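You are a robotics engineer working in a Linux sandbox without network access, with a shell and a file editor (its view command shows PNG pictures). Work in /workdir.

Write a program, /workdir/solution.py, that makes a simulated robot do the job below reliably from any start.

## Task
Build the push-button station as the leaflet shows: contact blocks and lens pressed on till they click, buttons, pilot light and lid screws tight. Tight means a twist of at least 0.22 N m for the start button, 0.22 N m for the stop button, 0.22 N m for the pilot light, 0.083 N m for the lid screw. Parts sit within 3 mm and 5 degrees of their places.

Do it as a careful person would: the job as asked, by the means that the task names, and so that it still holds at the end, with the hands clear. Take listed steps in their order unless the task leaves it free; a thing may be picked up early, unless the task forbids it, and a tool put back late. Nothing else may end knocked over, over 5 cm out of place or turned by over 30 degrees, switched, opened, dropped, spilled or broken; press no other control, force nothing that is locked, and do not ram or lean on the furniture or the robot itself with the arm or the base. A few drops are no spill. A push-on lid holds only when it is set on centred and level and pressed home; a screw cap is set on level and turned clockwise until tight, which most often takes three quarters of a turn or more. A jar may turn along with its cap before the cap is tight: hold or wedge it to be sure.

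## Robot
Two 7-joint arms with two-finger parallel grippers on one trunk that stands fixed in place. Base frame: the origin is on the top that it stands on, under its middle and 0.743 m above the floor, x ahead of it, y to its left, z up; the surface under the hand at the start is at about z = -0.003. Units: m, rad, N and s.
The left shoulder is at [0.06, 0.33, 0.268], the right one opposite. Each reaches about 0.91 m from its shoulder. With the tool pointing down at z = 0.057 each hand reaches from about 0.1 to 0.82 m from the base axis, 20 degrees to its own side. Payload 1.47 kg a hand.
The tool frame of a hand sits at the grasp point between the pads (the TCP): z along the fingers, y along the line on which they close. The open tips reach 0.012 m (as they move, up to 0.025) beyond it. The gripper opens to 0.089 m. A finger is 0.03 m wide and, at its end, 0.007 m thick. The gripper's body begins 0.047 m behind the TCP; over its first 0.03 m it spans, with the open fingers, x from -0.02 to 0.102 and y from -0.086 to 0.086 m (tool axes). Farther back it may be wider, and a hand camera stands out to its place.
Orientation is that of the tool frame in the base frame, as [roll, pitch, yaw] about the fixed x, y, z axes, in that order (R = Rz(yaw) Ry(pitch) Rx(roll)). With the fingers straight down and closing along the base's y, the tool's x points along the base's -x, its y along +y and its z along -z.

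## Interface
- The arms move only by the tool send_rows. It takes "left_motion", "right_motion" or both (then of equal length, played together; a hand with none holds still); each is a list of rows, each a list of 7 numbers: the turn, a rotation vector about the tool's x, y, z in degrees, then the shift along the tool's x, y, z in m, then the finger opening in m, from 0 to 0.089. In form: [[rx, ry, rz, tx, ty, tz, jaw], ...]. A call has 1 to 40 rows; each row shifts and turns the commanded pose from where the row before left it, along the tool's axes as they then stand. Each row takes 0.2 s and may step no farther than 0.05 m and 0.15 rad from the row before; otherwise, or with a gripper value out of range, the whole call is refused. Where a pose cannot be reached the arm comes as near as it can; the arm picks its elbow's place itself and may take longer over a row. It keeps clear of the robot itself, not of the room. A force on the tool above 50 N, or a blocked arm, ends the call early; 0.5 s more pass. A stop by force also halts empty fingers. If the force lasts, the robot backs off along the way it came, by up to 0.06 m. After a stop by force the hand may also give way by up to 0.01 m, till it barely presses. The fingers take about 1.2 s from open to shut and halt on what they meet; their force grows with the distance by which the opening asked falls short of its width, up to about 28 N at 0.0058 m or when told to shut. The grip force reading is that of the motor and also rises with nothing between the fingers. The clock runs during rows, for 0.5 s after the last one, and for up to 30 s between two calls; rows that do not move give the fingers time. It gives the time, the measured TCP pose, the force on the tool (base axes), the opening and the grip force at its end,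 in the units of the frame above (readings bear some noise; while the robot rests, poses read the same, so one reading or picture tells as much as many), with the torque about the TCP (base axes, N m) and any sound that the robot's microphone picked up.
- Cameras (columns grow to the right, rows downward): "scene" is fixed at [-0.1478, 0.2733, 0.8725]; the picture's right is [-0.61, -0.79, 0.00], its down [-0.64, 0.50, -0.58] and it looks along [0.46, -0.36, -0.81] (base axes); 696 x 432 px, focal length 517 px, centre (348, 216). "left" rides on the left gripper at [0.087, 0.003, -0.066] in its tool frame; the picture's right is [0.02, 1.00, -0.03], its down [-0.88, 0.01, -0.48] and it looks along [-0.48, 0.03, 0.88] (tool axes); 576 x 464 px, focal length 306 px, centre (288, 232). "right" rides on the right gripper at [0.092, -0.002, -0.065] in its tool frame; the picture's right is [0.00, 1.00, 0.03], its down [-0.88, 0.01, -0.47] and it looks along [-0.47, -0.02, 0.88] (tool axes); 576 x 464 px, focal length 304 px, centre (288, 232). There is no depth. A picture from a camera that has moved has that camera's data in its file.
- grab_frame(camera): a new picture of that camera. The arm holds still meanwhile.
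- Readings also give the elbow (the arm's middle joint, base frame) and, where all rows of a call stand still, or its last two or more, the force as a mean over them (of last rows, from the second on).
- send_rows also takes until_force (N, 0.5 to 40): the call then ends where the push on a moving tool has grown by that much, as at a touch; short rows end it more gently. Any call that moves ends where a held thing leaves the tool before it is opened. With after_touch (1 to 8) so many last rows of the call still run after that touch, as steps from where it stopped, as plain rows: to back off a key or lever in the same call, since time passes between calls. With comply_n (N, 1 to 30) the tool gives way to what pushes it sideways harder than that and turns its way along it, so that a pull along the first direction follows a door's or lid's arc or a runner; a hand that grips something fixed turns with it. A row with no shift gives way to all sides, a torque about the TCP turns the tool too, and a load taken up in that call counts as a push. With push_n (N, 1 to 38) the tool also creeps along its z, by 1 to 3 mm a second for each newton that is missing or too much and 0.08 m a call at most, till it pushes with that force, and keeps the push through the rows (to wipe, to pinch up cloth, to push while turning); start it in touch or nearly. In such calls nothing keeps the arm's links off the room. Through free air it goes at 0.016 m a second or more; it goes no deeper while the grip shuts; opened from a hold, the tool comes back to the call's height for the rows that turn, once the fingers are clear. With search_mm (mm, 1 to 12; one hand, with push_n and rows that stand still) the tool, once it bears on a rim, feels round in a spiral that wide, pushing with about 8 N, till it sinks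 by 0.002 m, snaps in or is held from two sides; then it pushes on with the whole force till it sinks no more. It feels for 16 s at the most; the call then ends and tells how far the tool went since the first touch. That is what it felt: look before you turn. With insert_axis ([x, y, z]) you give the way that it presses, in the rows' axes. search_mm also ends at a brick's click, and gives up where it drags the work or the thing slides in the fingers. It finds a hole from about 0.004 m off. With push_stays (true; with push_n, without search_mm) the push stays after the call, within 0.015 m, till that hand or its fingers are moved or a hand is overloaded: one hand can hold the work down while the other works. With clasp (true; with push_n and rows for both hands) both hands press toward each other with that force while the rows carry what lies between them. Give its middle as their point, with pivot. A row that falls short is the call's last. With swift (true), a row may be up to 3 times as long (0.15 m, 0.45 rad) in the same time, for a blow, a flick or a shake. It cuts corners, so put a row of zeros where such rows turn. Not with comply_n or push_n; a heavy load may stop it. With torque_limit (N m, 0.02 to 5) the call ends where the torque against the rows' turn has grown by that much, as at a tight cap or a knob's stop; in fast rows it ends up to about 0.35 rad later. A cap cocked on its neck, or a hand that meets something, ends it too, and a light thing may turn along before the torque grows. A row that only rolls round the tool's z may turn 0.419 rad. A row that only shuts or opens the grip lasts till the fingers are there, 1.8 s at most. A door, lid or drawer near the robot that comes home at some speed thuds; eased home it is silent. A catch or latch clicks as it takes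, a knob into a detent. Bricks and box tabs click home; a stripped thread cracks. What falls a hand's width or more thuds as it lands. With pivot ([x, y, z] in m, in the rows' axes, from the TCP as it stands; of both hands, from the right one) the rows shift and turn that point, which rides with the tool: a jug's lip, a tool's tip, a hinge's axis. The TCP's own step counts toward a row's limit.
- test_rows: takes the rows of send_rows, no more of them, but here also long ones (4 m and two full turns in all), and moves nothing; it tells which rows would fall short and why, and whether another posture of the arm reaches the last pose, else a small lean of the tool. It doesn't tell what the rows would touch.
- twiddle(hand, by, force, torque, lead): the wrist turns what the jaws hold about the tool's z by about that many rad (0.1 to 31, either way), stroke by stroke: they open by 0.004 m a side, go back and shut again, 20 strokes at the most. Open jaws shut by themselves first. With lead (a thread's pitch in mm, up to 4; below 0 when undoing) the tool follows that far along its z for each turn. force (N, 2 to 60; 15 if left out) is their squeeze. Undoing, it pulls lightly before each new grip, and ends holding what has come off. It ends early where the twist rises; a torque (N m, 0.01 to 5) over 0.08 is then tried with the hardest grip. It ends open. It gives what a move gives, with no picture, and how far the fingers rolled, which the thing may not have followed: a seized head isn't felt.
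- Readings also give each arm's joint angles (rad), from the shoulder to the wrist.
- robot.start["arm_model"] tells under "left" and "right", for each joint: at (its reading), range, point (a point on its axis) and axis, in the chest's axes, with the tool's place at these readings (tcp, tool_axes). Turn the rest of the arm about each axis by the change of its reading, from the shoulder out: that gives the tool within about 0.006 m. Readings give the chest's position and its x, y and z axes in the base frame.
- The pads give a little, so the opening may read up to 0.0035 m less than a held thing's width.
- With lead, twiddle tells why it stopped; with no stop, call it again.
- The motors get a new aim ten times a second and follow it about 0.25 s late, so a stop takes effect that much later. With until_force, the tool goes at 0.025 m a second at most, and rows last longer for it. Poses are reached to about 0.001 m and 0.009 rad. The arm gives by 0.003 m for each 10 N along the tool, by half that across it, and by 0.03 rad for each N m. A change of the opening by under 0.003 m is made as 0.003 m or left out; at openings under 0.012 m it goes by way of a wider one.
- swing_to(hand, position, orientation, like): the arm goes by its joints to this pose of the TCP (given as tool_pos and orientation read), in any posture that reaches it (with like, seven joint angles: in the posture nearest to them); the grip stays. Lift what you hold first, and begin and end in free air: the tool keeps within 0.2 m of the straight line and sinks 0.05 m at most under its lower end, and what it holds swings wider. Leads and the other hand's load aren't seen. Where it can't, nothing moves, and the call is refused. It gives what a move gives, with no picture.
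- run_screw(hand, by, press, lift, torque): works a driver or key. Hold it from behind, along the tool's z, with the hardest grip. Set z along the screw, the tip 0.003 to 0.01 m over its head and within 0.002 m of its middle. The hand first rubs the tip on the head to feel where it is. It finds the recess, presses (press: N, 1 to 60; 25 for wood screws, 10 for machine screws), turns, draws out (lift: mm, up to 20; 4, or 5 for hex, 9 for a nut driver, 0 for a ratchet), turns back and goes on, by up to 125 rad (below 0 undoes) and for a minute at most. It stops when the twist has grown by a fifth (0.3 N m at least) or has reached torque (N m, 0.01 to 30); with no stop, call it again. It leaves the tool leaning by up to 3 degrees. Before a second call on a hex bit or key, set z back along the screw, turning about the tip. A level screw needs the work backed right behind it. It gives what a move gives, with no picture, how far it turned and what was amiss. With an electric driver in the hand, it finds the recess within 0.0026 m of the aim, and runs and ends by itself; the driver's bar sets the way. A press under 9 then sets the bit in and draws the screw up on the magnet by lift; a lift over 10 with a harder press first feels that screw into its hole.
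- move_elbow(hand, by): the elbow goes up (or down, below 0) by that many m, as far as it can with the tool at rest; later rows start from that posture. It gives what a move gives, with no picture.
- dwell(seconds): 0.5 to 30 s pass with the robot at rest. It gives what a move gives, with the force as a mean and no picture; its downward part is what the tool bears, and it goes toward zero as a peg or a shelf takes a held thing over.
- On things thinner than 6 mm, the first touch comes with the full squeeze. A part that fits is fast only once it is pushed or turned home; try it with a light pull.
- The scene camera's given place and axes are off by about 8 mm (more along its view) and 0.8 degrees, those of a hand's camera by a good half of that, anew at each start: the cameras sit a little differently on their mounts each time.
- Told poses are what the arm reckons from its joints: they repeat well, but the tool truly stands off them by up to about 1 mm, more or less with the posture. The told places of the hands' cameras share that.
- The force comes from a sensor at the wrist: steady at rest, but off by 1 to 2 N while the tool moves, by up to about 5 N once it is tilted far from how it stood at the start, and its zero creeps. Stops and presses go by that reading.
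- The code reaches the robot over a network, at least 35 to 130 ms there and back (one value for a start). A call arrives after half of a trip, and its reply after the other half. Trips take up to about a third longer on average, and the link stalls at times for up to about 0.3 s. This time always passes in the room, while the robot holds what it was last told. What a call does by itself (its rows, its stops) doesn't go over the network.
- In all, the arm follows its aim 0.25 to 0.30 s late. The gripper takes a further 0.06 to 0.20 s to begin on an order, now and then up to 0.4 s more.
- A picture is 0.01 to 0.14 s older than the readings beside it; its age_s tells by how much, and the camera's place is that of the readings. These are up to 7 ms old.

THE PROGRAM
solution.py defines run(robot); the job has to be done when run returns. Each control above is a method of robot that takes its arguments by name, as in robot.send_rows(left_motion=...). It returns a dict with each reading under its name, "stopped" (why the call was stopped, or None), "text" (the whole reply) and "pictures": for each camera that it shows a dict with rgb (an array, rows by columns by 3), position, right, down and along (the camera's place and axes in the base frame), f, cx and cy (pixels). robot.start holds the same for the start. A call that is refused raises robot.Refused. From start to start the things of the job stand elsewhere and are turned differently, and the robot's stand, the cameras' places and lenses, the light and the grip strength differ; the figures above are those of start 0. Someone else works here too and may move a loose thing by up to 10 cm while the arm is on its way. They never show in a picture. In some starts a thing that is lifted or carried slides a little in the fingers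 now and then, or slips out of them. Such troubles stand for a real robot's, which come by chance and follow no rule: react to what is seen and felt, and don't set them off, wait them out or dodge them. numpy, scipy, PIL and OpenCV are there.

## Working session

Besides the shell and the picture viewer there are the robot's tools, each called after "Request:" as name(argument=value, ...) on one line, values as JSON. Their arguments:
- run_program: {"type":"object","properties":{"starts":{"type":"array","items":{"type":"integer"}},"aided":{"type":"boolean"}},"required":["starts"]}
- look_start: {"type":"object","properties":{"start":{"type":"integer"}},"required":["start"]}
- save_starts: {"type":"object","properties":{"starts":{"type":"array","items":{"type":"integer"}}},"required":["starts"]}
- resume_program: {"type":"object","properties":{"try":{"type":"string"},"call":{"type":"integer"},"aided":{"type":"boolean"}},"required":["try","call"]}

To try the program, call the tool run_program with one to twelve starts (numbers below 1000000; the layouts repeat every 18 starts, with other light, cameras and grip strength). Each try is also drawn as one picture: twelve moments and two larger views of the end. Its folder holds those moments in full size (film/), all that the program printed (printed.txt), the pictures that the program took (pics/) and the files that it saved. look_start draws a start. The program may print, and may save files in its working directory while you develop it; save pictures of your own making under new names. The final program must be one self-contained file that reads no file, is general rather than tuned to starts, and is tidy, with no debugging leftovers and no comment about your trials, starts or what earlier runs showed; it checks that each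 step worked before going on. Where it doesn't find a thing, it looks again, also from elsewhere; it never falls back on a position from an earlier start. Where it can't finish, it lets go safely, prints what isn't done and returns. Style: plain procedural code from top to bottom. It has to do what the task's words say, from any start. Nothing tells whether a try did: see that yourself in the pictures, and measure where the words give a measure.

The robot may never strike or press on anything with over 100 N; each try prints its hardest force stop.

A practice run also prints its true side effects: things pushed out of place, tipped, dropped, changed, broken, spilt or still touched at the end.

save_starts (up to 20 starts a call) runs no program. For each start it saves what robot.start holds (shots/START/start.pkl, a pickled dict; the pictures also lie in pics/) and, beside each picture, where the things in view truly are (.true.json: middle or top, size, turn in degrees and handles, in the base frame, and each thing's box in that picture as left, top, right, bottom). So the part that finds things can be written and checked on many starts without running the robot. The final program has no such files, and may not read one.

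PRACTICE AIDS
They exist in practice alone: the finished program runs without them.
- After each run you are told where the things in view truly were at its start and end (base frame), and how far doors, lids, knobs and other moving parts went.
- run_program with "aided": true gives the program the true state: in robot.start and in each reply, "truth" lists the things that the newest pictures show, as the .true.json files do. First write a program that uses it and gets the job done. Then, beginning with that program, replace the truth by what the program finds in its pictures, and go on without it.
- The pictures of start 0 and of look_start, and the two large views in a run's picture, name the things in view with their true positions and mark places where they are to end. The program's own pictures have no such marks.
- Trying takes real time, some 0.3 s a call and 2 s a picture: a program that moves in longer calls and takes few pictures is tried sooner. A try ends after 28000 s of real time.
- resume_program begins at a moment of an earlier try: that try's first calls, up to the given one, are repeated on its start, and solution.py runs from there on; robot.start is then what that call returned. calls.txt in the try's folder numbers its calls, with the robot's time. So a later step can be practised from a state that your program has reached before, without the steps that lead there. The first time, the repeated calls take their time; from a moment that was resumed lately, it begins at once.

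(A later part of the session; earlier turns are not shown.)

```bash
cd /workdir && cat src/p5*.py
```

```text
# ---------------------------------------------------------------- maps of the table

def cell_points(z=0.0):
    return np.dstack(np.meshgrid(np.arange(MAP_SIZE[0]), np.arange(MAP_SIZE[1]), [0])) * CELL + vec(*MAP_CORNER, z)


def on_map(view, image, z):
    """The image as it falls on the map's cells at this height."""
    camera = np.array([[view["f"], 0, view["mid"][0]], [0, view["f"], view["mid"][1]], [0, 0, 1]]) @ view["C"].T
    warp = camera @ np.c_[EX * CELL, EY * CELL, vec(*MAP_CORNER, z) - view["c"]]
    ahead = warp[2, 0] * np.arange(MAP_SIZE[0]) + warp[2, 1] * np.arange(MAP_SIZE[1])[:, None] + warp[2, 2] > 0
    return cv2.warpPerspective(image, warp, MAP_SIZE, flags=cv2.INTER_NEAREST | cv2.WARP_INVERSE_MAP) * ahead


def cell_of(points):
    index = np.clip(np.round((points[..., :2] - MAP_CORNER) / CELL).astype(int), 0, np.array(MAP_SIZE) - 1)
    return index[..., 1], index[..., 0]


def disc(cells):
    return cv2.getStructuringElement(cv2.MORPH_ELLIPSE, (2 * cells + 1, 2 * cells + 1))


def plain_patches(view):
    """Labels the smooth patches whose tint is near the table's; the wall is one of them."""
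    tone = cv2.GaussianBlur(tones(view), (0, 0), 2)
    slope = np.hypot(*(cv2.Sobel(tone[..., 2], cv2.CV_32F, k, 1 - k) for k in (0, 1))) / 8
    plain = (norm(tone[..., :2] - S["tint"][view["hand"]]) < 0.15) & (slope < 0.013) & (paint(view) > 0)
    return cv2.connectedComponents(cv2.erode(np.uint8(plain), disc(3)), connectivity=4, ltype=cv2.CV_16U)[1]


def find_wall(views):
    """Grows the known table top; the wall rises at that edge of it which has plain surface beyond."""
    points, top = cell_points(), S["home"]
    patches = [on_map(view, plain_patches(view), S["table"]) * (norm(points - view["c"]) < 1.0) for view in views]
    bare = [on_map(view, paint(view), S["table"]) & bit("table") > 0 for view in views]
    plain = sum(labels > 0 for labels in patches)
    for _ in range(4):
        votes = 0
        for labels, mask in zip(patches, bare):
            known = np.bincount(labels[top & mask], minlength=labels.max() + 1) / (np.bincount(labels.ravel()) + 1)
            votes = votes + ((known > 0.04)[labels] & mask & (labels > 0))
        pieces = cv2.connectedComponents(cv2.erode(np.uint8(S["home"] | (votes > 0.5 * plain)), disc(1)))[1]
        top = pieces == np.median(pieces[S["home"]])
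    S["top"] = top
    top, plain = (points[::3, ::3][mask[::3, ::3]] for mask in (top, plain > 0))
    best = -1
    for azimuth in range(-75, 76):
        normal = turn(EZ, azimuth)[:, 0]
        edge = np.percentile(top @ normal, 99.8)
        score = np.sum(top @ normal > edge - 0.05) * (50 + np.sum(np.abs(plain @ normal - edge - 0.1) < 0.08))
        if score > best:
            best, S["wall"] = score, (normal, edge + 0.012)


def carve(view):
    """Lowers the height map wherever the view looks through to the bare table."""
    bare = cv2.erode(np.uint8(paint(view) & bit("table") > 0), disc(1))
    for height in LAYERS:
        clear = on_map(view, bare, S["table"] + height) > 0
        S["height"][clear] = np.minimum(S["height"][clear], height)
        if abs(height - 0.15) < MM:
            S["aloft"] &= ~clear


def colour_votes(views, colours, z):
    """Per cell, the share of the views that show these colours at this height; near views count more."""
    votes, seen = np.zeros((2,) + MAP_SIZE[::-1], np.float32)
    for view in views:
        x, y = (np.float32(MAP_CORNER[k] + CELL * np.arange(MAP_SIZE[k]) - view["c"][k]) for k in (0, 1))
        weight = np.maximum(x ** 2 + y[:, None] ** 2 + np.float32(view["c"][2] ** 2), 0.14) ** -2
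        flat = on_map(view, paint(view), z)
        votes += weight * np.mean([flat & bit(colour) > 0 for colour in colours], 0, np.float32)
        seen += weight * (flat > 0)
    return votes / np.maximum(seen, 1e-6)


# ---------------------------------------------------------------- finding parts

def views_of(point, views, most):
    """The nearest views that have the point in sight."""
    showing = [view for view in views if unblocked(view, point + lattice([EX, EY], [0.01] * 2, 0.01)).all()]
    return sorted(showing, key=lambda view: norm(view["c"] - point))[:most]


def main_colour(kind):
    marks = {"base": "black", "lid": "yellow", "box": "yellow", "lens": "amber", "screw": "metal", "start": "green",
             "stop": "red", "pilot": "white", "driver": "red"}
    return marks.get(kind.split()[0], kind.split()[0])


def likely_places(kind, way, views, allowed):
    """Where patches of the kind's colour and size show in the views."""
    body = resting(kind, way, np.zeros(3))
    shape = body["shape"]
    marked = (shape["colour"] == COLOURS.index(main_colour(kind))) & ((shape["normal"] @ way.T)[:, 2] > 0.5)
    top = to_world(body, shape["skin"][marked] if marked.any() else shape["skin"])
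    colours = {"white": ("white", "bright", "bright")}.get(main_colour(kind), [main_colour(kind)])
    votes = colour_votes(views, colours, np.median(top[:, 2])) * allowed
    if kind == "screw":
        votes *= cv2.dilate(opened(S["height"] > 0, 4), disc(1)) == 0
    width = max(0.7 * np.sqrt(top[:, :2].var(0).sum()) / CELL, 1.5)
    soft = cv2.GaussianBlur(votes, (0, 0), width)
    halo = cv2.GaussianBlur(votes, (0, 0), 2.5 * width)
    peaks = (soft == cv2.dilate(soft, disc(int(width)))) & (soft > 0.1) & (halo < 0.75 * soft)
    return cell_points(middle(body)[2])[peaks][np.argsort(-(soft - 1.7 * halo)[peaks])]


def handle_places(views):
    """Where the screwdriver's colours show one over the other, above a wooden stand."""
    votes = sum(colour_votes(views, [colour], S["table"] + z) for colour, z in (("wood", 0.035), ("black", 0.165), ("red", 0.2)))
    votes = cv2.GaussianBlur(votes, (0, 0), 3) * open_ground()
    peaks = (votes == cv2.dilate(votes, disc(25))) & (votes > 0.8)
    return cell_points()[peaks][np.argsort(-votes[peaks])]


def settled(body, views, others):
    """The best fit within some millimetres of the body's place on the table, with its mark."""
    shift = best_shift(body, views, lattice([EX, EY], [6 * MM] * 2, 0.6 * MM), 1.5, others)[0]
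    fits = [refine({**body, "t": body["t"] + k * shift}, views, ON_TABLE, others, reaches=(6, 4, 3, 2, 2, 1)) for k in (0, 1)]
    return max(({**fit, "mark": judge(fit, views, others)} for fit in fits), key=lambda fit: fit["mark"])


def search(kind, way, place, views, span=None, others=()):
    """The best fit of a part that rests this way near the place, with its mark."""
    size = norm(np.ptp(S["shapes"][kind]["cloud"], axis=0))
    span = span or 0.006 + 0.15 * size
    shifts = lattice([EX, EY], [span] * 2, max(span / 9, 1.2 * MM))
    trials = []
    for yaw in np.arange(0, 1 if is_round(kind) and abs(way[2, 2]) > 0.99 else 360, 4 if size > 0.1 else 12):
        body = resting(kind, turn(EZ, yaw) @ way, place)
        shift, score = best_shift(body, views, shifts, 2.0, others)
        trials.append((score, {**body, "t": body["t"] + shift}))
    scores = np.array([score for score, _ in trials])
    peaks = np.flatnonzero((scores >= np.roll(scores, 1)) & (scores >= np.roll(scores, -1)))
    fits = [refine(trials[k][1], views, ON_TABLE, others) for k in peaks[np.argsort(-scores[peaks])][:4]]
    if kind == "screw":
        fits += [resting(kind, turn(EZ, 180) @ fit["R"], middle(fit)) for fit in fits[:2]]
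    fits = [settled(fit, views, others) if size > 0.1 or kind == "screw" else fit for fit in fits]
    return max(({**fit, "mark": judge(fit, views, others)} for fit in fits), key=lambda fit: fit["mark"])


def is_large(kind):
    return kind in ("base", "lid", "box")


def convincing(fit):
    return fit["mark"] > (0.2 if is_large(fit["kind"]) else 0.26)


def overlap(a, b):
    """The larger share of either body's outline points that lie within the other."""
    return max(inside(one["shape"], to_body(one, to_world(two, two["shape"]["cloud"][::5])), 1.5 * MM).mean()
               for one, two in ((a, b), (b, a)))


def rated(fit, views):
    """The fit with its merit, which is its mark less what other things right beside it make doubtful.
    A plate that shows no lettering lies on its face."""
    if family(fit["kind"]) == "plate" and fit["R"][2, 2] > 0:
        strip = to_world(fit, (lattice([EX, EY], [11, 2.5], 0.7) + vec(0, -24, 4)) * MM)
        if np.mean([np.log(sample(view["soft"], project(view, strip)).mean(1) + 6).std() for view in views]) < 0.045:
            fit = {**fit, "t": to_world(fit, 4 * MM * EZ), "R": fit["R"] @ turn(EY, 180)}
    return {**fit, "merit": fit["mark"] * (0.2 + 0.8 * surround(fit, views, "table") ** 2)}


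def sightings(kind, ways, views, allowed, most):
    """Fits of this kind at the likeliest places that no other part takes, the best first."""
    found, allowed = [], allowed & (cv2.dilate(footprints(placed()), disc(2)) == 0)
    for way in ways:
        for place in likely_places(kind, way, views, allowed)[:most]:
            near = views_of(place, views, 3)
            if near:
                found.append(rated(search(kind, way, place, near), near))
    distinct = []
    for fit in sorted(found, key=lambda fit: -fit["merit"]):
        if all(overlap(fit, other) < 0.4 for other in distinct + placed()):
            distinct.append(fit)
    return distinct


def filled(mask):
    """The cells within the outline of the mask."""
    cells = np.zeros(MAP_SIZE[::-1], np.uint8)
    return cv2.fillConvexPoly(cells, cv2.convexHull(cv2.findNonZero(np.uint8(mask))), 1) if mask.any() else cells


def table_top():
    return filled(S["top"]) > 0


def open_ground():
    """The table top within reach, but for the robot's feet and the leaflet."""
    points, covered = cell_points()[..., :2], (S["height"] > 0) & table_top()
    leaflet = opened(covered & (points @ S["wall"][0][:2] > S["wall"][1] - 0.3), 35)
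    leaflet = cv2.dilate(cv2.dilate(leaflet, disc(17)) & opened(covered, 12), disc(7))
    return (cv2.erode(filled(S["top"]), disc(8)) > leaflet) & (from_columns(points) > 0.065) & (from_columns(points) < 0.88)


def find_parts(views):
    """Takes the parts that the views leave no doubt about; the colourful ones come first."""
    allowed = open_ground()
    kinds = {part["kind"] for part in S["parts"] if part["t"] is None} - {"driver"}
    for kind in sorted(kinds, key=lambda kind: (main_colour(kind) not in HUES, is_round(kind), kind)):
        wanted = [part for part in S["parts"] if part["kind"] == kind and part["t"] is None]
        for part, fit in zip(wanted, sightings(kind, resting_ways(kind)[:1], views, allowed, 16 if kind == "screw" else 8)):
            if fit["merit"] > max(0.26, 0.85 * fit["mark"] * (family(kind) in ("plate", "screw"))):
                part.update(fit)


def footprints(parts):
    mask = np.zeros(MAP_SIZE[::-1], np.uint8)
    for part in parts:
        cells = np.int32(cell_of(to_world(part, part["shape"]["cloud"]))[::-1]).T.copy()
        cv2.fillConvexPoly(mask, cv2.convexHull(cells), 1)
    return mask


def opened(mask, cells):
    return cv2.morphologyEx(np.uint8(mask), cv2.MORPH_OPEN, disc(cells))


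def map_fixtures():
    """Points on all that stands on the table but the parts: stands, the screwdriver, the leaflet and the robot."""
    parts, points = footprints(part for part in placed() if part is not S["driver"]), cell_points()
    standing, from_wall = (S["height"] > 0.006) & table_top(), S["wall"][1] - points @ S["wall"][0]
    cores = opened(standing & (cv2.dilate(parts, disc(4)) == 0), 3)
    height = S["height"] * standing * cv2.dilate(cores, disc(4)) * (cv2.dilate(parts, disc(1)) == 0)
    S["height"][(height == 0) & (cv2.dilate(parts, disc(8)) > 0)] = 0
    handle = cv2.dilate(opened(S["aloft"] & (height > 0.03), 3), disc(2)) > 0
    low = (cv2.dilate(np.uint8(handle), disc(22)) == 0) & S["wooden"]
    height[low] = np.minimum(height[low], 0.025)
    height[handle] = np.maximum(height[handle], 0.23)
    if "stand" in S:
        around = norm((points - S["stand"]["t"])[..., :2]) < 0.07
        height[around] = np.minimum(height[around], 0.075)
    leaflet = opened((height > 0) & (from_wall > 0) & (from_wall < 0.3), 35)
    if leaflet.any():
        foot = np.percentile(from_wall[leaflet > 0], 99.5) + 0.006
        face = (cv2.dilate(leaflet, disc(18)) > 0) & (from_wall < foot)
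        height[face] = np.minimum(S["height"] * (height > 0), 2.4 * (foot - from_wall))[face]
    for hand in HANDS:
        out = (points - shoulder(hand))[..., :2]
        height[np.abs(out).max(-1) < 0.08] = 0.003 * (height > 0)[np.abs(out).max(-1) < 0.08]
        height[norm(out) < 0.066] = 0.02
        height[norm(out) < 0.056] = LAYERS[-1]
    height[norm(points) < 0.056] = LAYERS[-1]
    clouds = []
    for low, high in zip(LAYERS, LAYERS[1:]):
        above = np.uint8(height > low + MM)
        outer = (above > cv2.erode(above, disc(2))) | (above > 0) & (height < high + MM)
        gap = 2 if low < 0.06 else 4
        clouds.append(points[::gap, ::gap][outer[::gap, ::gap]] + EZ * (S["table"] + high - 2 * MM))
    S["fixtures"], S["taken"] = np.vstack(clouds), (height > 0) | ~table_top()


# ---------------------------------------------------------------- looking around

def snap(hand):
    """A picture from the hand. It hangs free for that, so its force reading is the sensor's zero."""
    picture = S["robot"].grab_frame(camera=hand)["pictures"][hand]
    S["unloaded"][hand] = reading(hand, "force")
    return make_view(picture, hand, tool(hand), float(reading(hand, "width")))


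def camera_pose(hand, target, distance, R):
    """The tool pose with these axes whose camera has the target in its middle."""
    place, along = S["camera"][hand]
    return target - R @ (place + distance * along), R


def learn_tint(hand, views):
    """The table's tint in this hand's camera, from the ground between the shoulders and the hands."""
    points = cell_points(S["table"])[S["home"]][::20]
    seen = np.vstack([sample(tones(view), project(view, points[unblocked(view, points)]))[:, :2] for view in views])
    tint = np.median(seen, 0)
    for radius in (0.15, 0.08, 0.06):
        tint = np.median(seen[norm(seen - tint) < max(radius, np.percentile(norm(seen - tint), 10))], 0)
    S["tint"][hand] = tint


def begin(robot):
    S.update(robot=robot, last=robot.start, scale=1.0, table=-0.005, working="left", camera={}, aim={},
             tint={}, level={}, jaw={hand: OPEN for hand in HANDS}, mount={hand: np.zeros(6) for hand in HANDS},
             wall=(EX, 0.55), shapes=kit_shapes(), height=np.full(MAP_SIZE[::-1], LAYERS[-1], np.float32),
             aloft=np.ones(MAP_SIZE[::-1], bool), brace=None, heard="", avoid=[], shaken=False,
             unloaded={hand: np.zeros(3) for hand in HANDS})
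    S["in a row"], S["steps"] = 0, [[{"kind": kind, "seat": vec(*seat)} for kind, *seat in step] for step in STEPS]
    S["base"], S["driver"] = {"kind": "base"}, {"kind": "driver"}
    S["parts"] = [S["base"], *sum(S["steps"], []), S["driver"]]
    for part in S["parts"]:
        part.update(shape=S["shapes"][part["kind"]], t=None)
    S["in vain"] = {kind: [] for kind in S["shapes"]}
    load_arms(robot.start)
    corners, S["resting"] = [], {hand: spine(hand, reading(hand, "joint angles")) for hand in HANDS}
    for hand in HANDS:
        picture, (p, R) = robot.start["pictures"][hand], tool(hand)
        S["camera"][hand] = ((picture["position"] - p) @ R, picture["along"] @ R)
        corners += [shoulder(hand) * [1, 0.6, 0] + 0.04 * EX, 0.75 * p]
    S["ahead"] = (tool("left")[0] + tool("right")[0]) / 2
    home = cv2.convexHull(np.int32(cell_of(np.array(corners))[::-1]).T.copy())
    S["home"] = cv2.fillConvexPoly(np.zeros(MAP_SIZE[::-1], np.uint8), home, 1) > 0
    S["fixtures"] = lattice([EX, EY], [0.6, 0.8], 0.03) + vec(0.5, 0, 0.25)


def look_around(hand):
    """Pictures all round from near the hand's start; they also show how its camera sits."""
    p, R = tool(hand)
    out = (p - shoulder(hand)) * [1, 1, 0]
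    move(hand, vec(*p[:2], max(p[2], 0.36)))
    place, views = vec(*(shoulder(hand) + unit(out) * min(norm(out), 0.36))[:2], 0.36), []
    side = np.sign(np.cross(out, R[:, 0])[2])
    for roll, jaw in ((135, OPEN), (45, 0.05), (-45, 0.015), (-135, OPEN)):
        S["jaw"][hand] = jaw
        move(hand, place, pointing_down(heading(out) + side * roll))
        views.append(snap(hand))
    rough_mount(hand, views)
    for view in views:
        set_mount(view, S["mount"][hand])
    learn_tint(hand, views)
    return views


def view_from(hand, target, distance, leans, azimuths=range(0, 360, 30)):
    """A picture with the target in its middle, from the easiest of these poses; None if there is none."""
    choices = [(azimuth, lean) for azimuth in azimuths for lean in leans]
    poses = [camera_pose(hand, target, distance, pointing_down(*choice)) for choice in choices]
    q, cost = postures(hand, poses)
    cost += [0.04 * abs(lean - leans[0]) + 0.2 * norm(rotvec(R.T @ tool(hand)[1])) for (_, lean), (_, R) in zip(choices, poses)]
    cloud = obstacles(coarse=True)
    for k in np.argsort(cost)[:np.isfinite(cost).sum()]:
        points = spine(hand, q[k])
        if min(path_clearance(hand, *zip(poses[k]), cloud), arm_clearance(points, cloud), self_clearance(hand, points) - 0.02) > 0.02:
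            work_with(hand)
            return snap(hand) if fly(hand, *poses[k]) else None
    return None


def close_ups(hand, target, distance, leans=(0, 14, -10, 28), count=3):
    """Pictures of the target from all round."""
    sector = 360 // count
    views = [view_from(hand, target, distance, leans, range(first, first + sector - 30, 20)) for first in range(0, 360, sector)]
    return [view for view in views if view]


def nearest_hand(point):
    return min(HANDS, key=lambda hand: norm(point - shoulder(hand)))


def sweep(offset):
    """Pictures straight down on the table, in rows along the wall."""
    normal, distance = S["wall"]
    along = np.cross(EZ, normal)
    centre = S["ahead"] @ along
    spots = [normal * (distance - back - offset) + along * (centre + side + offset) + 0.41 * EZ
             for side in (0.42, 0.21, 0, -0.21, -0.42) for back in (0.26, 0.5)]
    views, top = [], table_top()
    for hand in sorted(HANDS, key=lambda hand: hand != S["working"]):
        for spot in spots:
            if nearest_hand(spot) == hand and top[cell_of(spot)]:
                views.append(view_from(hand, spot, 0, (28, 14, 0)))
    return [view for view in views if view]


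def calibrate(views):
    """Finds the lid and the base, and from them the kit's scale, the table's height and the cameras' seats."""
    base, (lid,) = S["base"], S["steps"][2]
    base["t"] = lid["t"] = None
    fits = []
    for S["scale"] in (0.95, 1.0, 1.05):
        fits += [(fit["mark"], S["scale"], fit) for fit in sightings("lid", [np.eye(3)], views, open_ground(), 2)]
    need(fits, "the lid was not found")
    _, S["scale"], fit = max(fits, key=lambda entry: entry[0])
    lid.update(fit)
    fine_mount(nearest_hand(lid["t"]), views, [lid], (6, 4, 3, 2, 2, 1))
    S["table"] = lid["t"][2]
    fits = sightings("base", [np.eye(3)], views, open_ground(), 3)
    need(fits, "the base was not found")
    base.update(fits[0])
    map_fixtures()
    scales = []
    for hand in sorted(HANDS, key=lambda hand: hand != nearest_hand(lid["t"])):
        near = min((lid, base), key=lambda part: norm(part["t"] - shoulder(hand)) + 0.25 * (part is base))
        close = close_ups(hand, middle(near), 0.2) or close_ups(hand, middle(near), 0.33, (28, -14, 42))
        need(close, "there is no view of the station")
        views += close
        for _ in range(2):
            fit = search(near["kind"], np.eye(3), middle(near), close)
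            if fit["mark"] > judge(near, close):
                near.update(fit)
            fine_mount(hand, views, [base, lid])
        need(judge(near, close) > 0.25, f"the {near['kind']} was not found")
        S["table"] = S["level"][hand] = near["t"][2]
        scales += [S["scale"]] * len(close) * (2 if near is lid else 1)
    S["scale"] = np.mean(scales)
    base["t"][2] = lid["t"][2] = S["table"]


def propped(fit, views, others):
    """Fits near this one in which the part lies on or against something."""
    tips = [np.eye(3)] + [turn(turn(EZ, k) @ np.cross(EZ, fit["R"][:, 1] + 0.01 * EX), 14) for k in range(0, 360, 90)]
    found, centre = [], middle(fit)
    for tip in tips[:1 if is_round(fit["kind"]) else 5]:
        body = {**fit, "R": tip @ fit["R"], "t": centre + tip @ (fit["t"] - centre) + 5 * MM * EZ}
        body = refine(body, views, LOOSE, others, reaches=(12, 10, 8, 6, 4, 3, 2, 2))
        tilted = angle_between(body["R"][2], fit["R"][2]) > 3.5 and (fit["kind"] == "driver" or not is_round(fit["kind"]))
        if to_world(body, body["shape"]["cloud"])[:, 2].min() - S["table"] > (-2.5 if tilted else 2.5) * MM:
            found.append({**body, "mark": judge(body, views, others) - 0.1})
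    return found


def inspect(kind, place):
    """The best fit, in close-ups, of a part of this kind near the place; None if there is no view of it."""
    hand, distance = nearest_hand(place), 0.24 if is_large(kind) or kind == "driver" else 0.17
    views = close_ups(hand, place, distance) or close_ups(hand, place, distance + 0.1, (14, 28, -14, 42))
    others = [part for part in placed() if norm(middle(part) - place) < 0.12]
    near, fits = norm((cell_points() - place)[..., :2]) < 0.03, []
    for k, way in enumerate(resting_ways(kind)[:1 if family(kind) == "plate" else 3] if views else []):
        fit = search(kind, way, [*likely_places(kind, way, views, near), place][0], views, others=others)
        fits += [{**fit, "mark": fit["mark"] - 0.02 * k} for fit in [fit] + propped(fit, views, others)]
    return rated(max(fits, key=lambda fit: fit["mark"]), views) if fits else None


def pick_out(part, views, allowed):
    """Checks the likeliest sightings of the part from near by and takes the best, if it convinces.
    Places that were checked in vain before fall back in the queue."""
    kind, fits = part["kind"], []
    found = [fit for fit in sightings(kind, resting_ways(kind), views, allowed, 16 if kind == "screw" else 6) if fit["merit"] > 0.06]
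    found.sort(key=lambda fit: -fit["merit"] * 0.4 ** sum(norm(middle(fit) - place) < 0.015 for place in S["in vain"][kind]))
    for sighting in found[:3]:
        if all(fit["merit"] < 0.3 and fit["mark"] < 0.5 for fit in fits):
            fit = inspect(kind, middle(sighting))
            if fit and (fit["mark"] > 0.3 or kind == "screw" and fit["merit"] > 0.22):
                fits += [fit] if all(overlap(fit, other) < 0.4 for other in placed()) else []
            else:
                S["in vain"][kind].append(middle(sighting))
    if fits:
        part.update(max(fits, key=lambda fit: fit["mark"] + fit["merit"]))
        map_fixtures()


def look_near(part, hint):
    """Looks for a part on the table round the place where it was last seen."""
    place = vec(*hint[:2], S["table"])
    near = norm(cell_points(S["table"]) - place) < 0.25
    pick_out(part, close_ups(nearest_hand(place), place, 0.3, (14, 28, 0, -14)), open_ground() & near)


def look_on_station(part):
    """Looks for a part that has come to lie in the base or on the lid."""
    base, kind, fits = S["base"], part["kind"], []
    views, over = close_ups(nearest_hand(base["t"]), middle(base), 0.2), cv2.dilate(footprints([base]), disc(8)) > 0
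    others = [base] + [other for other in placed() if other.get("seated")]
    for level in np.array((4, 11, 24, 37) if base["kind"] == "base" else (59, 62)) * MM * S["scale"]:
        lowered = [{**view, "c": view["c"] - level * EZ} for view in views]
        for way in resting_ways(kind)[:1 if family(kind) == "plate" else 3]:
            for place in likely_places(kind, way, lowered, over)[:3]:
                fit = search(kind, way, place, lowered, others=[{**other, "t": other["t"] - level * EZ} for other in others])
                fits.append({**fit, "t": fit["t"] + level * EZ})
    for fit in sorted(fits, key=lambda fit: -fit["mark"])[:4]:
        fits += [{**tipped, "mark": tipped["mark"] + 0.07} for tipped in propped(fit, views, others)]
    fits = [fit for fit in fits if fit["mark"] > 0.36 and all(overlap(fit, other) < 0.3 for other in others[1:])]
    if fits:
        part.update(rated(max(fits, key=lambda fit: fit["mark"]), views))


def look_for(part):
    """Finds a part whose place is not known."""
    for offset in (0.04, -0.06):
        if part["t"] is None:
            pick_out(part, sweep(offset), open_ground())
        if part["t"] is None and part is not S["base"]:
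            look_on_station(part)
    need(part["t"] is not None, f"the {part['kind']} was not found")


def survey():
    """Finds the wall, the fixtures and the parts."""
    views = look_around("left") + look_around("right")
    find_wall(views)
    park("right")
    for offset in (0, 0.08, -0.08):
        views += sweep(offset)
        find_wall(views)
        for view in views:
            carve(view)
        S["wooden"] = cv2.dilate(opened(colour_votes(views, ["wood"], S["table"] + 0.01) > 0.6, 3), disc(10)) > 0
        if attempt(calibrate, views):
            break
    need(len(S["level"]) == 2, "the base and the lid were not found")
    find_parts(views)
    map_fixtures()
    for part in reversed(S["parts"][:-1]):
        if part["t"] is None:
            pick_out(part, views, open_ground())
    S["handles"] = handle_places(views)
```

```bash
cd /workdir && cat src/p4*.py
```

```text
# ---------------------------------------------------------------- arms: kinematics and room

def load_arms(start):
    chest, axes = np.array(start["chest position"]), np.array(start["chest axes"]).T
    S["arm"] = {}
    for hand in HANDS:
        model = start["arm_model"][hand]
        S["arm"][hand] = {"at": np.array(model["at"]), "range": np.array(model["range"]),
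                          "point": np.array(model["point"]) @ axes.T + chest, "axis": unit(model["axis"]) @ axes.T,
                          "tcp": axes @ model["tcp"] + chest, "R": spin(rotvec(axes @ np.array(model["tool_axes"]).T))}


def shoulder(hand):
    return S["arm"][hand]["point"][0]


def from_columns(points):
    """The level distance from the nearest of the shoulders and the mast between them."""
    return np.min([norm(points[..., :2] - foot[:2]) for foot in (*map(shoulder, HANDS), 0 * EZ)], 0)


def other_hand(hand):
    return HANDS[1 - HANDS.index(hand)]


def forward(hand, q):
    """Tool places, tool axes, joint points and joint axes for an array of postures."""
    arm = S["arm"][hand]
    R, t, points, axes = np.tile(np.eye(3), (len(q), 1, 1)), np.zeros((len(q), 3)), [], []
    for i, (point, axis) in enumerate(zip(arm["point"], arm["axis"])):
        points.append(R @ point + t)
        axes.append(R @ axis)
        R = R @ spin(np.outer(q[:, i] - arm["at"][i], axis))
        t = points[-1] - R @ point
    return R @ arm["tcp"] + t, R @ arm["R"], np.stack(points, 1), np.stack(axes, 1)


def inverse(hand, p, R, q, rounds=30, margin=0.02):
    """Postures with a high elbow for arrays of poses, starting from q, and what they miss by."""
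    low, high = S["arm"][hand]["range"].T + [[margin], [-margin]]
    low[5] = 2 * margin
    for k in range(rounds):
        p0, R0, points, axes = forward(hand, q)
        miss = np.c_[p - p0, 0.3 * rotvec(R @ R0.transpose(0, 2, 1))][..., None]
        JT = np.concatenate([np.cross(axes, p0[:, None] - points), 0.3 * axes], 2)
        drift = (-q * [0, 0, 0.3, 0, 0.05, 0, 0] * (k < rounds - 5))[..., None]
        for _ in range(2):
            J = JT.transpose(0, 2, 1)
            step = (drift + JT @ np.linalg.solve(J @ JT + 1e-4 * np.eye(6), miss - J @ drift))[..., 0]
            JT = JT * ~((q <= low) & (step < 0) | (q >= high) & (step > 0))[..., None]
        q = np.clip(q + step / np.maximum(1, np.abs(step).max(1, keepdims=True) / 0.5), low, high)
    return q, norm(miss[..., 0])


def strain(hand, q):
    """A cost that grows as postures near a joint's stop, a stretched arm or a straight wrist."""
    low, high = S["arm"][hand]["range"].T
    slack = np.minimum(q - low, high - q)
    return (np.sum(np.maximum(0.45 - slack, 0) ** 2, 1) * 12 + np.abs(q[:, 2]) + 0.25 * np.abs(q[:, 4])
            + 0.08 * np.abs(q[:, 6]) + 4 * np.maximum(0.9 - q[:, 3], 0) + 3 * np.maximum(0.45 - q[:, 5], 0)
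            + np.maximum(-0.9 - q[:, 1], 0) + np.maximum(np.abs(q[:, 4]) - 1.3, 0))


def postures(hand, poses):
    """The easiest posture for each pose and its cost, which is infinite out of reach."""
    p, R = (np.array([pose[k] for pose in poses]) for k in (0, 1))
    wrist = p - 0.25 * R[:, :, 2] - shoulder(hand)
    swivel = np.arctan2(wrist[:, 1], wrist[:, 0]) * np.sign(S["arm"][hand]["axis"][0][2])
    seeds = np.repeat([[0, 0, 0, 2, 0, 1.2, roll] for roll in (-2.0, 0.0, 2.0)], len(p), axis=0)
    seeds[:, 0] = np.tile(swivel, 3)
    q, miss = inverse(hand, np.tile(p, (3, 1)), np.tile(R, (3, 1, 1)), seeds, margin=0.08)
    cost = (strain(hand, q) + (miss > 0.5 * MM) * (100 + 1000 * miss)).reshape(3, -1)
    return q.reshape(3, -1, 7)[cost.argmin(0), np.arange(len(p))], np.where(cost.min(0) < 100, cost.min(0), np.inf)


def gripper_boxes(jaw):
    """Low and high corners of the boxes that hold one half of the gripper, in tool axes."""
    w, t = jaw / MM / 2, pad_tip(jaw) / MM
    return np.array([[(-15.7, w, -47), (15.7, w + 7, t + 1)], [(-7.5, w, -47), (7.5, w + 14, t - 14)],
                     [(-19, w, -47), (19, w + 28, t - 38)], [(-20, 0, -80), (20, max(w + 42, 60), -47)],
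                     [(20, 0, -140), (102, 24, -47)], [(-40, 0, -150), (40, 60, -77)],
                     [(-46, 0, -290), (46, 46, -150)]]) * MM


def lowest(boxes, up):
    """The least height of the gripper's boxes over the tool point, for an upward way in tool axes."""
    ups = np.array([up, up * [1, -1, 1]])[:, None]
    return np.minimum(boxes[:, 0] * ups, boxes[:, 1] * ups).sum(-1).min()


def over_table(p, R, jaw):
    return p[2] - S["table"] + lowest(gripper_boxes(jaw)[2:], R[2])


def clearance(p, R, jaw, cloud):
    """The gripper's distance from the cloud and the wall; the table counts for all but the fingers."""
    boxes, (normal, distance) = gripper_boxes(jaw), S["wall"]
    least = min(over_table(p, R, jaw), distance - p @ normal + lowest(boxes, -normal @ R) - 0.05)
    local = (cloud - p) @ R
    local[:, 1] = np.abs(local[:, 1])
    local = local[(local[:, 1] < 0.13) & (np.abs(local[:, 0] - 0.03) < 0.12) & (local[:, 2] < 0.07)]
    for k, (low, high) in enumerate(boxes):
        out = np.maximum(low - local, local - high)
        gap = norm(np.maximum(out, 0)).min(initial=0.04)
        least = min(least, gap if k < 3 else gap - 4 * MM)
    return min(least, 0.036)


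def spine(hand, q):
    """Points along the arm: six from the wrist to the elbow, then the upper arm, the hand and its camera."""
    p, R, points = (value[0] for value in forward(hand, q[None])[:3])
    return np.vstack([np.linspace(points[5], points[3], 6), np.linspace(points[2], points[1], 5),
                      p + np.array([(0, 0, -0.24), (0, 0, -0.17), (0, 0, -0.1), (0.06, 0, -0.1)]) @ R.T])


def arm_clearance(points, cloud):
    """The distance of the arm along these points from the table, the wall and the cloud."""
    forearm = points[:6]
    tall = cloud[cloud[:, 2] > forearm[:, 2].min() - 0.11]
    return min(norm(tall[:, None] - forearm).min(initial=1.0), forearm[:, 2].min() - S["table"],
               S["wall"][1] - (forearm @ S["wall"][0]).max() - 0.03) - 0.06


def self_clearance(hand, points, other=None):
    """Its distance from the mast and from the other arm as it rests."""
    other = S["resting"][other_hand(hand)] if other is None else other
    return min(norm(points[:, :2]).min() - 0.095, norm(other[:, None] - points).min() - 0.135)


def placed(without=()):
    """The parts whose places are known and that are in no hand; what is seated goes with the base."""
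    parts = [part for part in S["parts"] if part["t"] is not None and "held" not in part
             and not any(part is other for other in without)]
    return [part for part in parts if not part.get("seated") or parts[0] is S["base"]]


def obstacles(without=(), coarse=False, held=True):
    """Points on the fixtures, on the placed parts and, unless that is to be planned anew, on the hand that holds the station."""
    cloud = np.vstack([S["fixtures"]] + [to_world(part, part["shape"]["cloud"]) for part in placed(without)]
                      + ([S["brace"]["cloud"]] if held and S["brace"] else []))
    if coarse:
        cell = np.floor(cloud / 0.012).astype(np.int64) @ [1, 1000, 1000000]
        cloud = cloud[np.unique(cell, return_index=True)[1]]
    return cloud


# ---------------------------------------------------------------- arms: moves

def forget(part):
    """Notes that the part is no longer where it was thought to be."""
    part.update(hint=middle(part), t=None, seated=False)
    part.pop("held", None)


def command(control, **arguments):
    """Calls the robot and follows what the hands hold."""
    reply = S["last"] = getattr(S["robot"], control)(**arguments)
    S["heard"] += str(reply.get("heard", ""))
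    for part in S["parts"]:
        if "held" in part:
            hold(part["held"], part, *part["in hand"])
            if "left the tool" in str(reply["stopped"]) or reading(part["held"], "width") < part["width"] - 4 * MM:
                forget(part)
                raise RuntimeError(f"the {part['kind']} slipped out of the fingers")
    return reply


def hold(hand, part, offset, axes):
    """Notes how the part sits in the hand."""
    p, R = tool(hand)
    part.update({"held": hand, "in hand": (offset, axes), "t": p + R @ offset, "R": R @ axes})


def reading(hand, name):
    return np.array(S["last"][f"{hand}_{name}"], float)


def tool(hand):
    return reading(hand, "tool_pos"), Rotation.from_euler("xyz", reading(hand, "orientation")).as_matrix()


def aim(hand):
    """The pose from which the next row starts: the last one asked, unless the free tool reads otherwise."""
    (p, R), (p0, R0) = tool(hand), S["aim"].get(hand, tool(hand))
    if norm(reading(hand, "force") - S["unloaded"][hand]) > 2.5:
        return p0, R0
    if norm(p - p0) > 1.3 * MM or norm(rotvec(R0.T @ R)) > 0.012:
        return p, R
    return p0 + 0.3 * (p - p0), R0 @ spin(0.3 * rotvec(R0.T @ R))


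def send(hand, rows, **options):
    for first in range(0, len(rows), 40):
        motion = [[float(value) for value in row] for row in rows[first:first + 40]]
        reply = command("send_rows", **{f"{hand}_motion": motion}, **options)
        if reply["stopped"] or "push_n" in options:
            S["aim"].pop(hand, None)
        if reply["stopped"]:
            break
    return reply


def hold_still(hand, rows=1, **options):
    return send(hand, [[0] * 6 + [S["jaw"][hand]]] * rows, **options)


def set_jaw(hand, jaw):
    S["jaw"][hand] = float(np.clip(jaw, 0, OPEN))
    hold_still(hand)
    return float(reading(hand, "width"))


def move(hand, p, R=None, step=0.035, **options):
    """Takes the tool along a straight line."""
    p0, R0 = aim(hand)
    twist = np.zeros(3) if R is None else rotvec(R0.T @ R)
    count = int(np.ceil(max(norm(p - p0) / step, norm(twist) / 0.13, 1)))
    rows = [[*np.degrees(twist / count), *((p - p0) @ R0 @ spin(twist * k / count) / count), S["jaw"][hand]]
            for k in range(count)]
    S["aim"][hand] = p, R0 if R is None else R
    return send(hand, rows, **options)


def line_poses(start, end, gap=0.03):
    twist = rotvec(start[1].T @ end[1])
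    shares = np.linspace(0, 1, int(max(norm(end[0] - start[0]) / gap, norm(twist) / 0.25)) + 2)
    return start[0] + np.outer(shares, end[0] - start[0]), start[1] @ spin(np.outer(shares, twist))


def follow(hand, q, start, end):
    """The posture in which a straight move ends, or None where the arm cannot follow it."""
    for p, R in zip(*line_poses(start, end, 0.06)):
        q, miss = inverse(hand, p[None], R[None], q[None], 8)
        q = q[0]
        if miss[0] > MM:
            return None
    return q


def path_clearance(hand, places, axes, cloud):
    """The least room that the gripper and what it holds have along these poses."""
    least = min(clearance(p, R, max(S["jaw"][hand], 0.04), cloud) for p, R in zip(places, axes))
    for part in S["parts"]:
        if part.get("held") == hand:
            offset, axes_in_hand = part["in hand"]
            points = to_world({**part, "t": offset, "R": axes_in_hand}, part["shape"]["outline"])
            for p, R in zip(places, axes):
                world = points @ R.T + p
                near = cloud[(cloud[:, 2] > world[:, 2].min() - 0.04) & (norm(cloud - p) < 0.2)]
                least = min(least, norm(near[:, None] - world).min(initial=1.0) - 0.008, world[:, 2].min() - S["table"])
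    return least


def raised(hand, pose, q, height):
    """The pose lifted to a height: clear of the robot's columns, off the wrist's stop and within the arm's length."""
    p, R, arm = vec(*pose[0][:2], max(pose[0][2], height)), pose[1], S["arm"][hand]
    rise = p[2] - pose[0][2]
    outs = p + np.clip(0.23 - from_columns(p), 0, rise) * np.array([turn(EZ, azimuth)[:, 0] for azimuth in range(-60, 61, 20)])
    p = outs[np.argmax(from_columns(outs) + 0.3 * outs[:, 0])]
    roll = np.clip(np.clip(q[6], -2.7, 2.7) - q[6], -4 * rise, 4 * rise)
    wrist = p - 0.25 * R[:, 2] - shoulder(hand)
    excess = norm(wrist[:2]) - np.sqrt(max(0.68 ** 2 - wrist[2] ** 2, 0.01))
    return p - unit(wrist * [1, 1, 0]) * np.clip(excess, 0, rise), R @ spin(roll * arm["axis"][6] @ arm["R"])


def is_clear(hand, start, end, cloud):
    """Whether a straight move has room enough, or at least nearly as much as its ends have."""
    places, axes = line_poses(start, end, 0.015)
    ends = path_clearance(hand, places[[0, -1]], axes[[0, -1]], cloud)
    return path_clearance(hand, places, axes, cloud) >= min(0.02, 0.8 * ends - MM, ends)


def swing_clearance(hand, q0, q1, cloud):
    path = q0 + np.outer(np.linspace(0, 1, int(np.abs(q1 - q0).max() / 0.12) + 4), q1 - q0)
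    (places, axes), spines = forward(hand, path)[:2], [spine(hand, q) for q in path[::2]]
    return min(path_clearance(hand, places, axes, cloud), places[:, 2].min() - S["table"] - 0.04,
               *(min(arm_clearance(points, cloud), self_clearance(hand, points) + 0.015) for points in spines))


def work_with(hand):
    """Clears the other hand away and takes over the table's height as this hand reckons it."""
    if S["working"] != hand:
        if not S["brace"]:
            park(S["working"])
        step = S["level"].get(hand, S["table"]) - S["table"]
        for part in placed():
            part["t"] = part["t"] + EZ * step
        S.update(working=hand, table=S["table"] + step)


def travel(hand, p, R):
    """Takes the hand from free air to a pose in free air, over whatever stands between."""
    work_with(hand)
    need(fly(hand, p, R), f"the {hand} arm did not get through")


def park_pose(hand):
    """Out to the hand's side or, where the wall is near, up beside its shoulder."""
    side, (normal, distance) = np.sign(shoulder(hand)[1]), S["wall"]
    room = distance - shoulder(hand) @ normal - 0.19
    azimuth, out = side * 80, vec(0.44, 0, 0.08)
    if room < max(0.25, turn(EZ, azimuth) @ out @ normal):
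        azimuth, out = heading(normal) - side * np.degrees(np.arccos(np.clip(room / 0.26, -1, 1))), vec(0.26, 0, 0.2)
    return shoulder(hand) + turn(EZ, azimuth) @ out, pointing_down(azimuth)


def park(hand):
    fly(hand, *park_pose(hand))
    S["resting"] = {side: spine(side, postures(side, [park_pose(side)])[0][0]) for side in HANDS}


def swing(hand, q, pose=None, splits=3):
    """Goes by the joints to a posture. A wide arc is done in halves, so that the robot does not cut it short."""
    path = np.linspace(reading(hand, "joint angles"), q, 9)
    places, axes = forward(hand, path)[:2]
    chord, pose = np.linspace(places[0], places[-1], 30), pose or (places[-1], axes[-1])
    if not splits or norm(places[:, None] - chord).min(1).max() < 0.12 and places[:, 2].min() > chord[:, 2].min() - 0.035:
        try:
            command("swing_to", hand=hand, position=pose[0].tolist(), like=q.tolist(),
                    orientation=Rotation.from_matrix(pose[1]).as_euler("xyz").tolist())
            S["aim"][hand] = pose
            return not S["last"]["stopped"]
        except S["robot"].Refused:
            splits = min(splits, 1)
    return splits > 0 and swing(hand, path[4], None, splits - 1) and swing(hand, q, pose, splits - 1)


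def swing_route(hand, q0, q1, cloud, room):
    """The postures by which the arm gets from one to the other: directly, or drawn in on the way."""
    for share in (1, 0.5, 0.7, 0.3):
        via = q0 + share * (q1 - q0)
        if share < 1:
            via[1:6] = -0.45, 0, 2.15, 0, 1.44
        if swing_clearance(hand, q0, via, cloud) > room and (share == 1 or swing_clearance(hand, via, q1, cloud) > room):
            return [via, q1][share == 1:]
    return []


def goes_straight(hand, pose, q1, cloud):
    """Whether a straight move gets to the pose unhindered, and in about this posture."""
    q = follow(hand, reading(hand, "joint angles"), tool(hand), pose)
    return q is not None and np.abs(q - q1).max() < 0.5 and is_clear(hand, tool(hand), pose, cloud)


def fly(hand, p, R):
    cloud, start, q0 = obstacles(coarse=True), tool(hand), reading(hand, "joint angles")
    q1 = postures(hand, [(p, R)])[0][0]
    if norm(p - start[0]) < 0.15 and norm(rotvec(start[1].T @ R)) < 0.6 and goes_straight(hand, (p, R), q1, cloud):
        return not move(hand, p, R)["stopped"]
    for room, height in itertools.product((0.018, 0.004, 0), (0.09, 0.12, 0.15, 0.19, 0.25, 0.32, 0.39)):
        over_start, over_goal = raised(hand, start, q0, S["table"] + height), raised(hand, (p, R), q1, S["table"] + height)
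        qa, qb = follow(hand, q0, start, over_start), follow(hand, q1, (p, R), over_goal)
        stages = [] if qb is None else swing_route(hand, q0 if qa is None else qa, qb, cloud, room)
        if stages and is_clear(hand, start, over_start, cloud) and is_clear(hand, over_goal, (p, R), cloud):
            if norm(over_start[0] - start[0]) > 5 * MM and move(hand, *over_start)["stopped"]:
                return False
            if not all(swing(hand, q, over_goal if q is stages[-1] else None) for q in stages):
                if S["last"]["stopped"] or not goes_straight(hand, over_goal, qb, cloud) or move(hand, *over_goal)["stopped"]:
                    return False
            return (norm(over_goal[0] - p) < 2 * MM or not move(hand, p, R)["stopped"]) and norm(tool(hand)[0] - p) < 0.01
    return False
```

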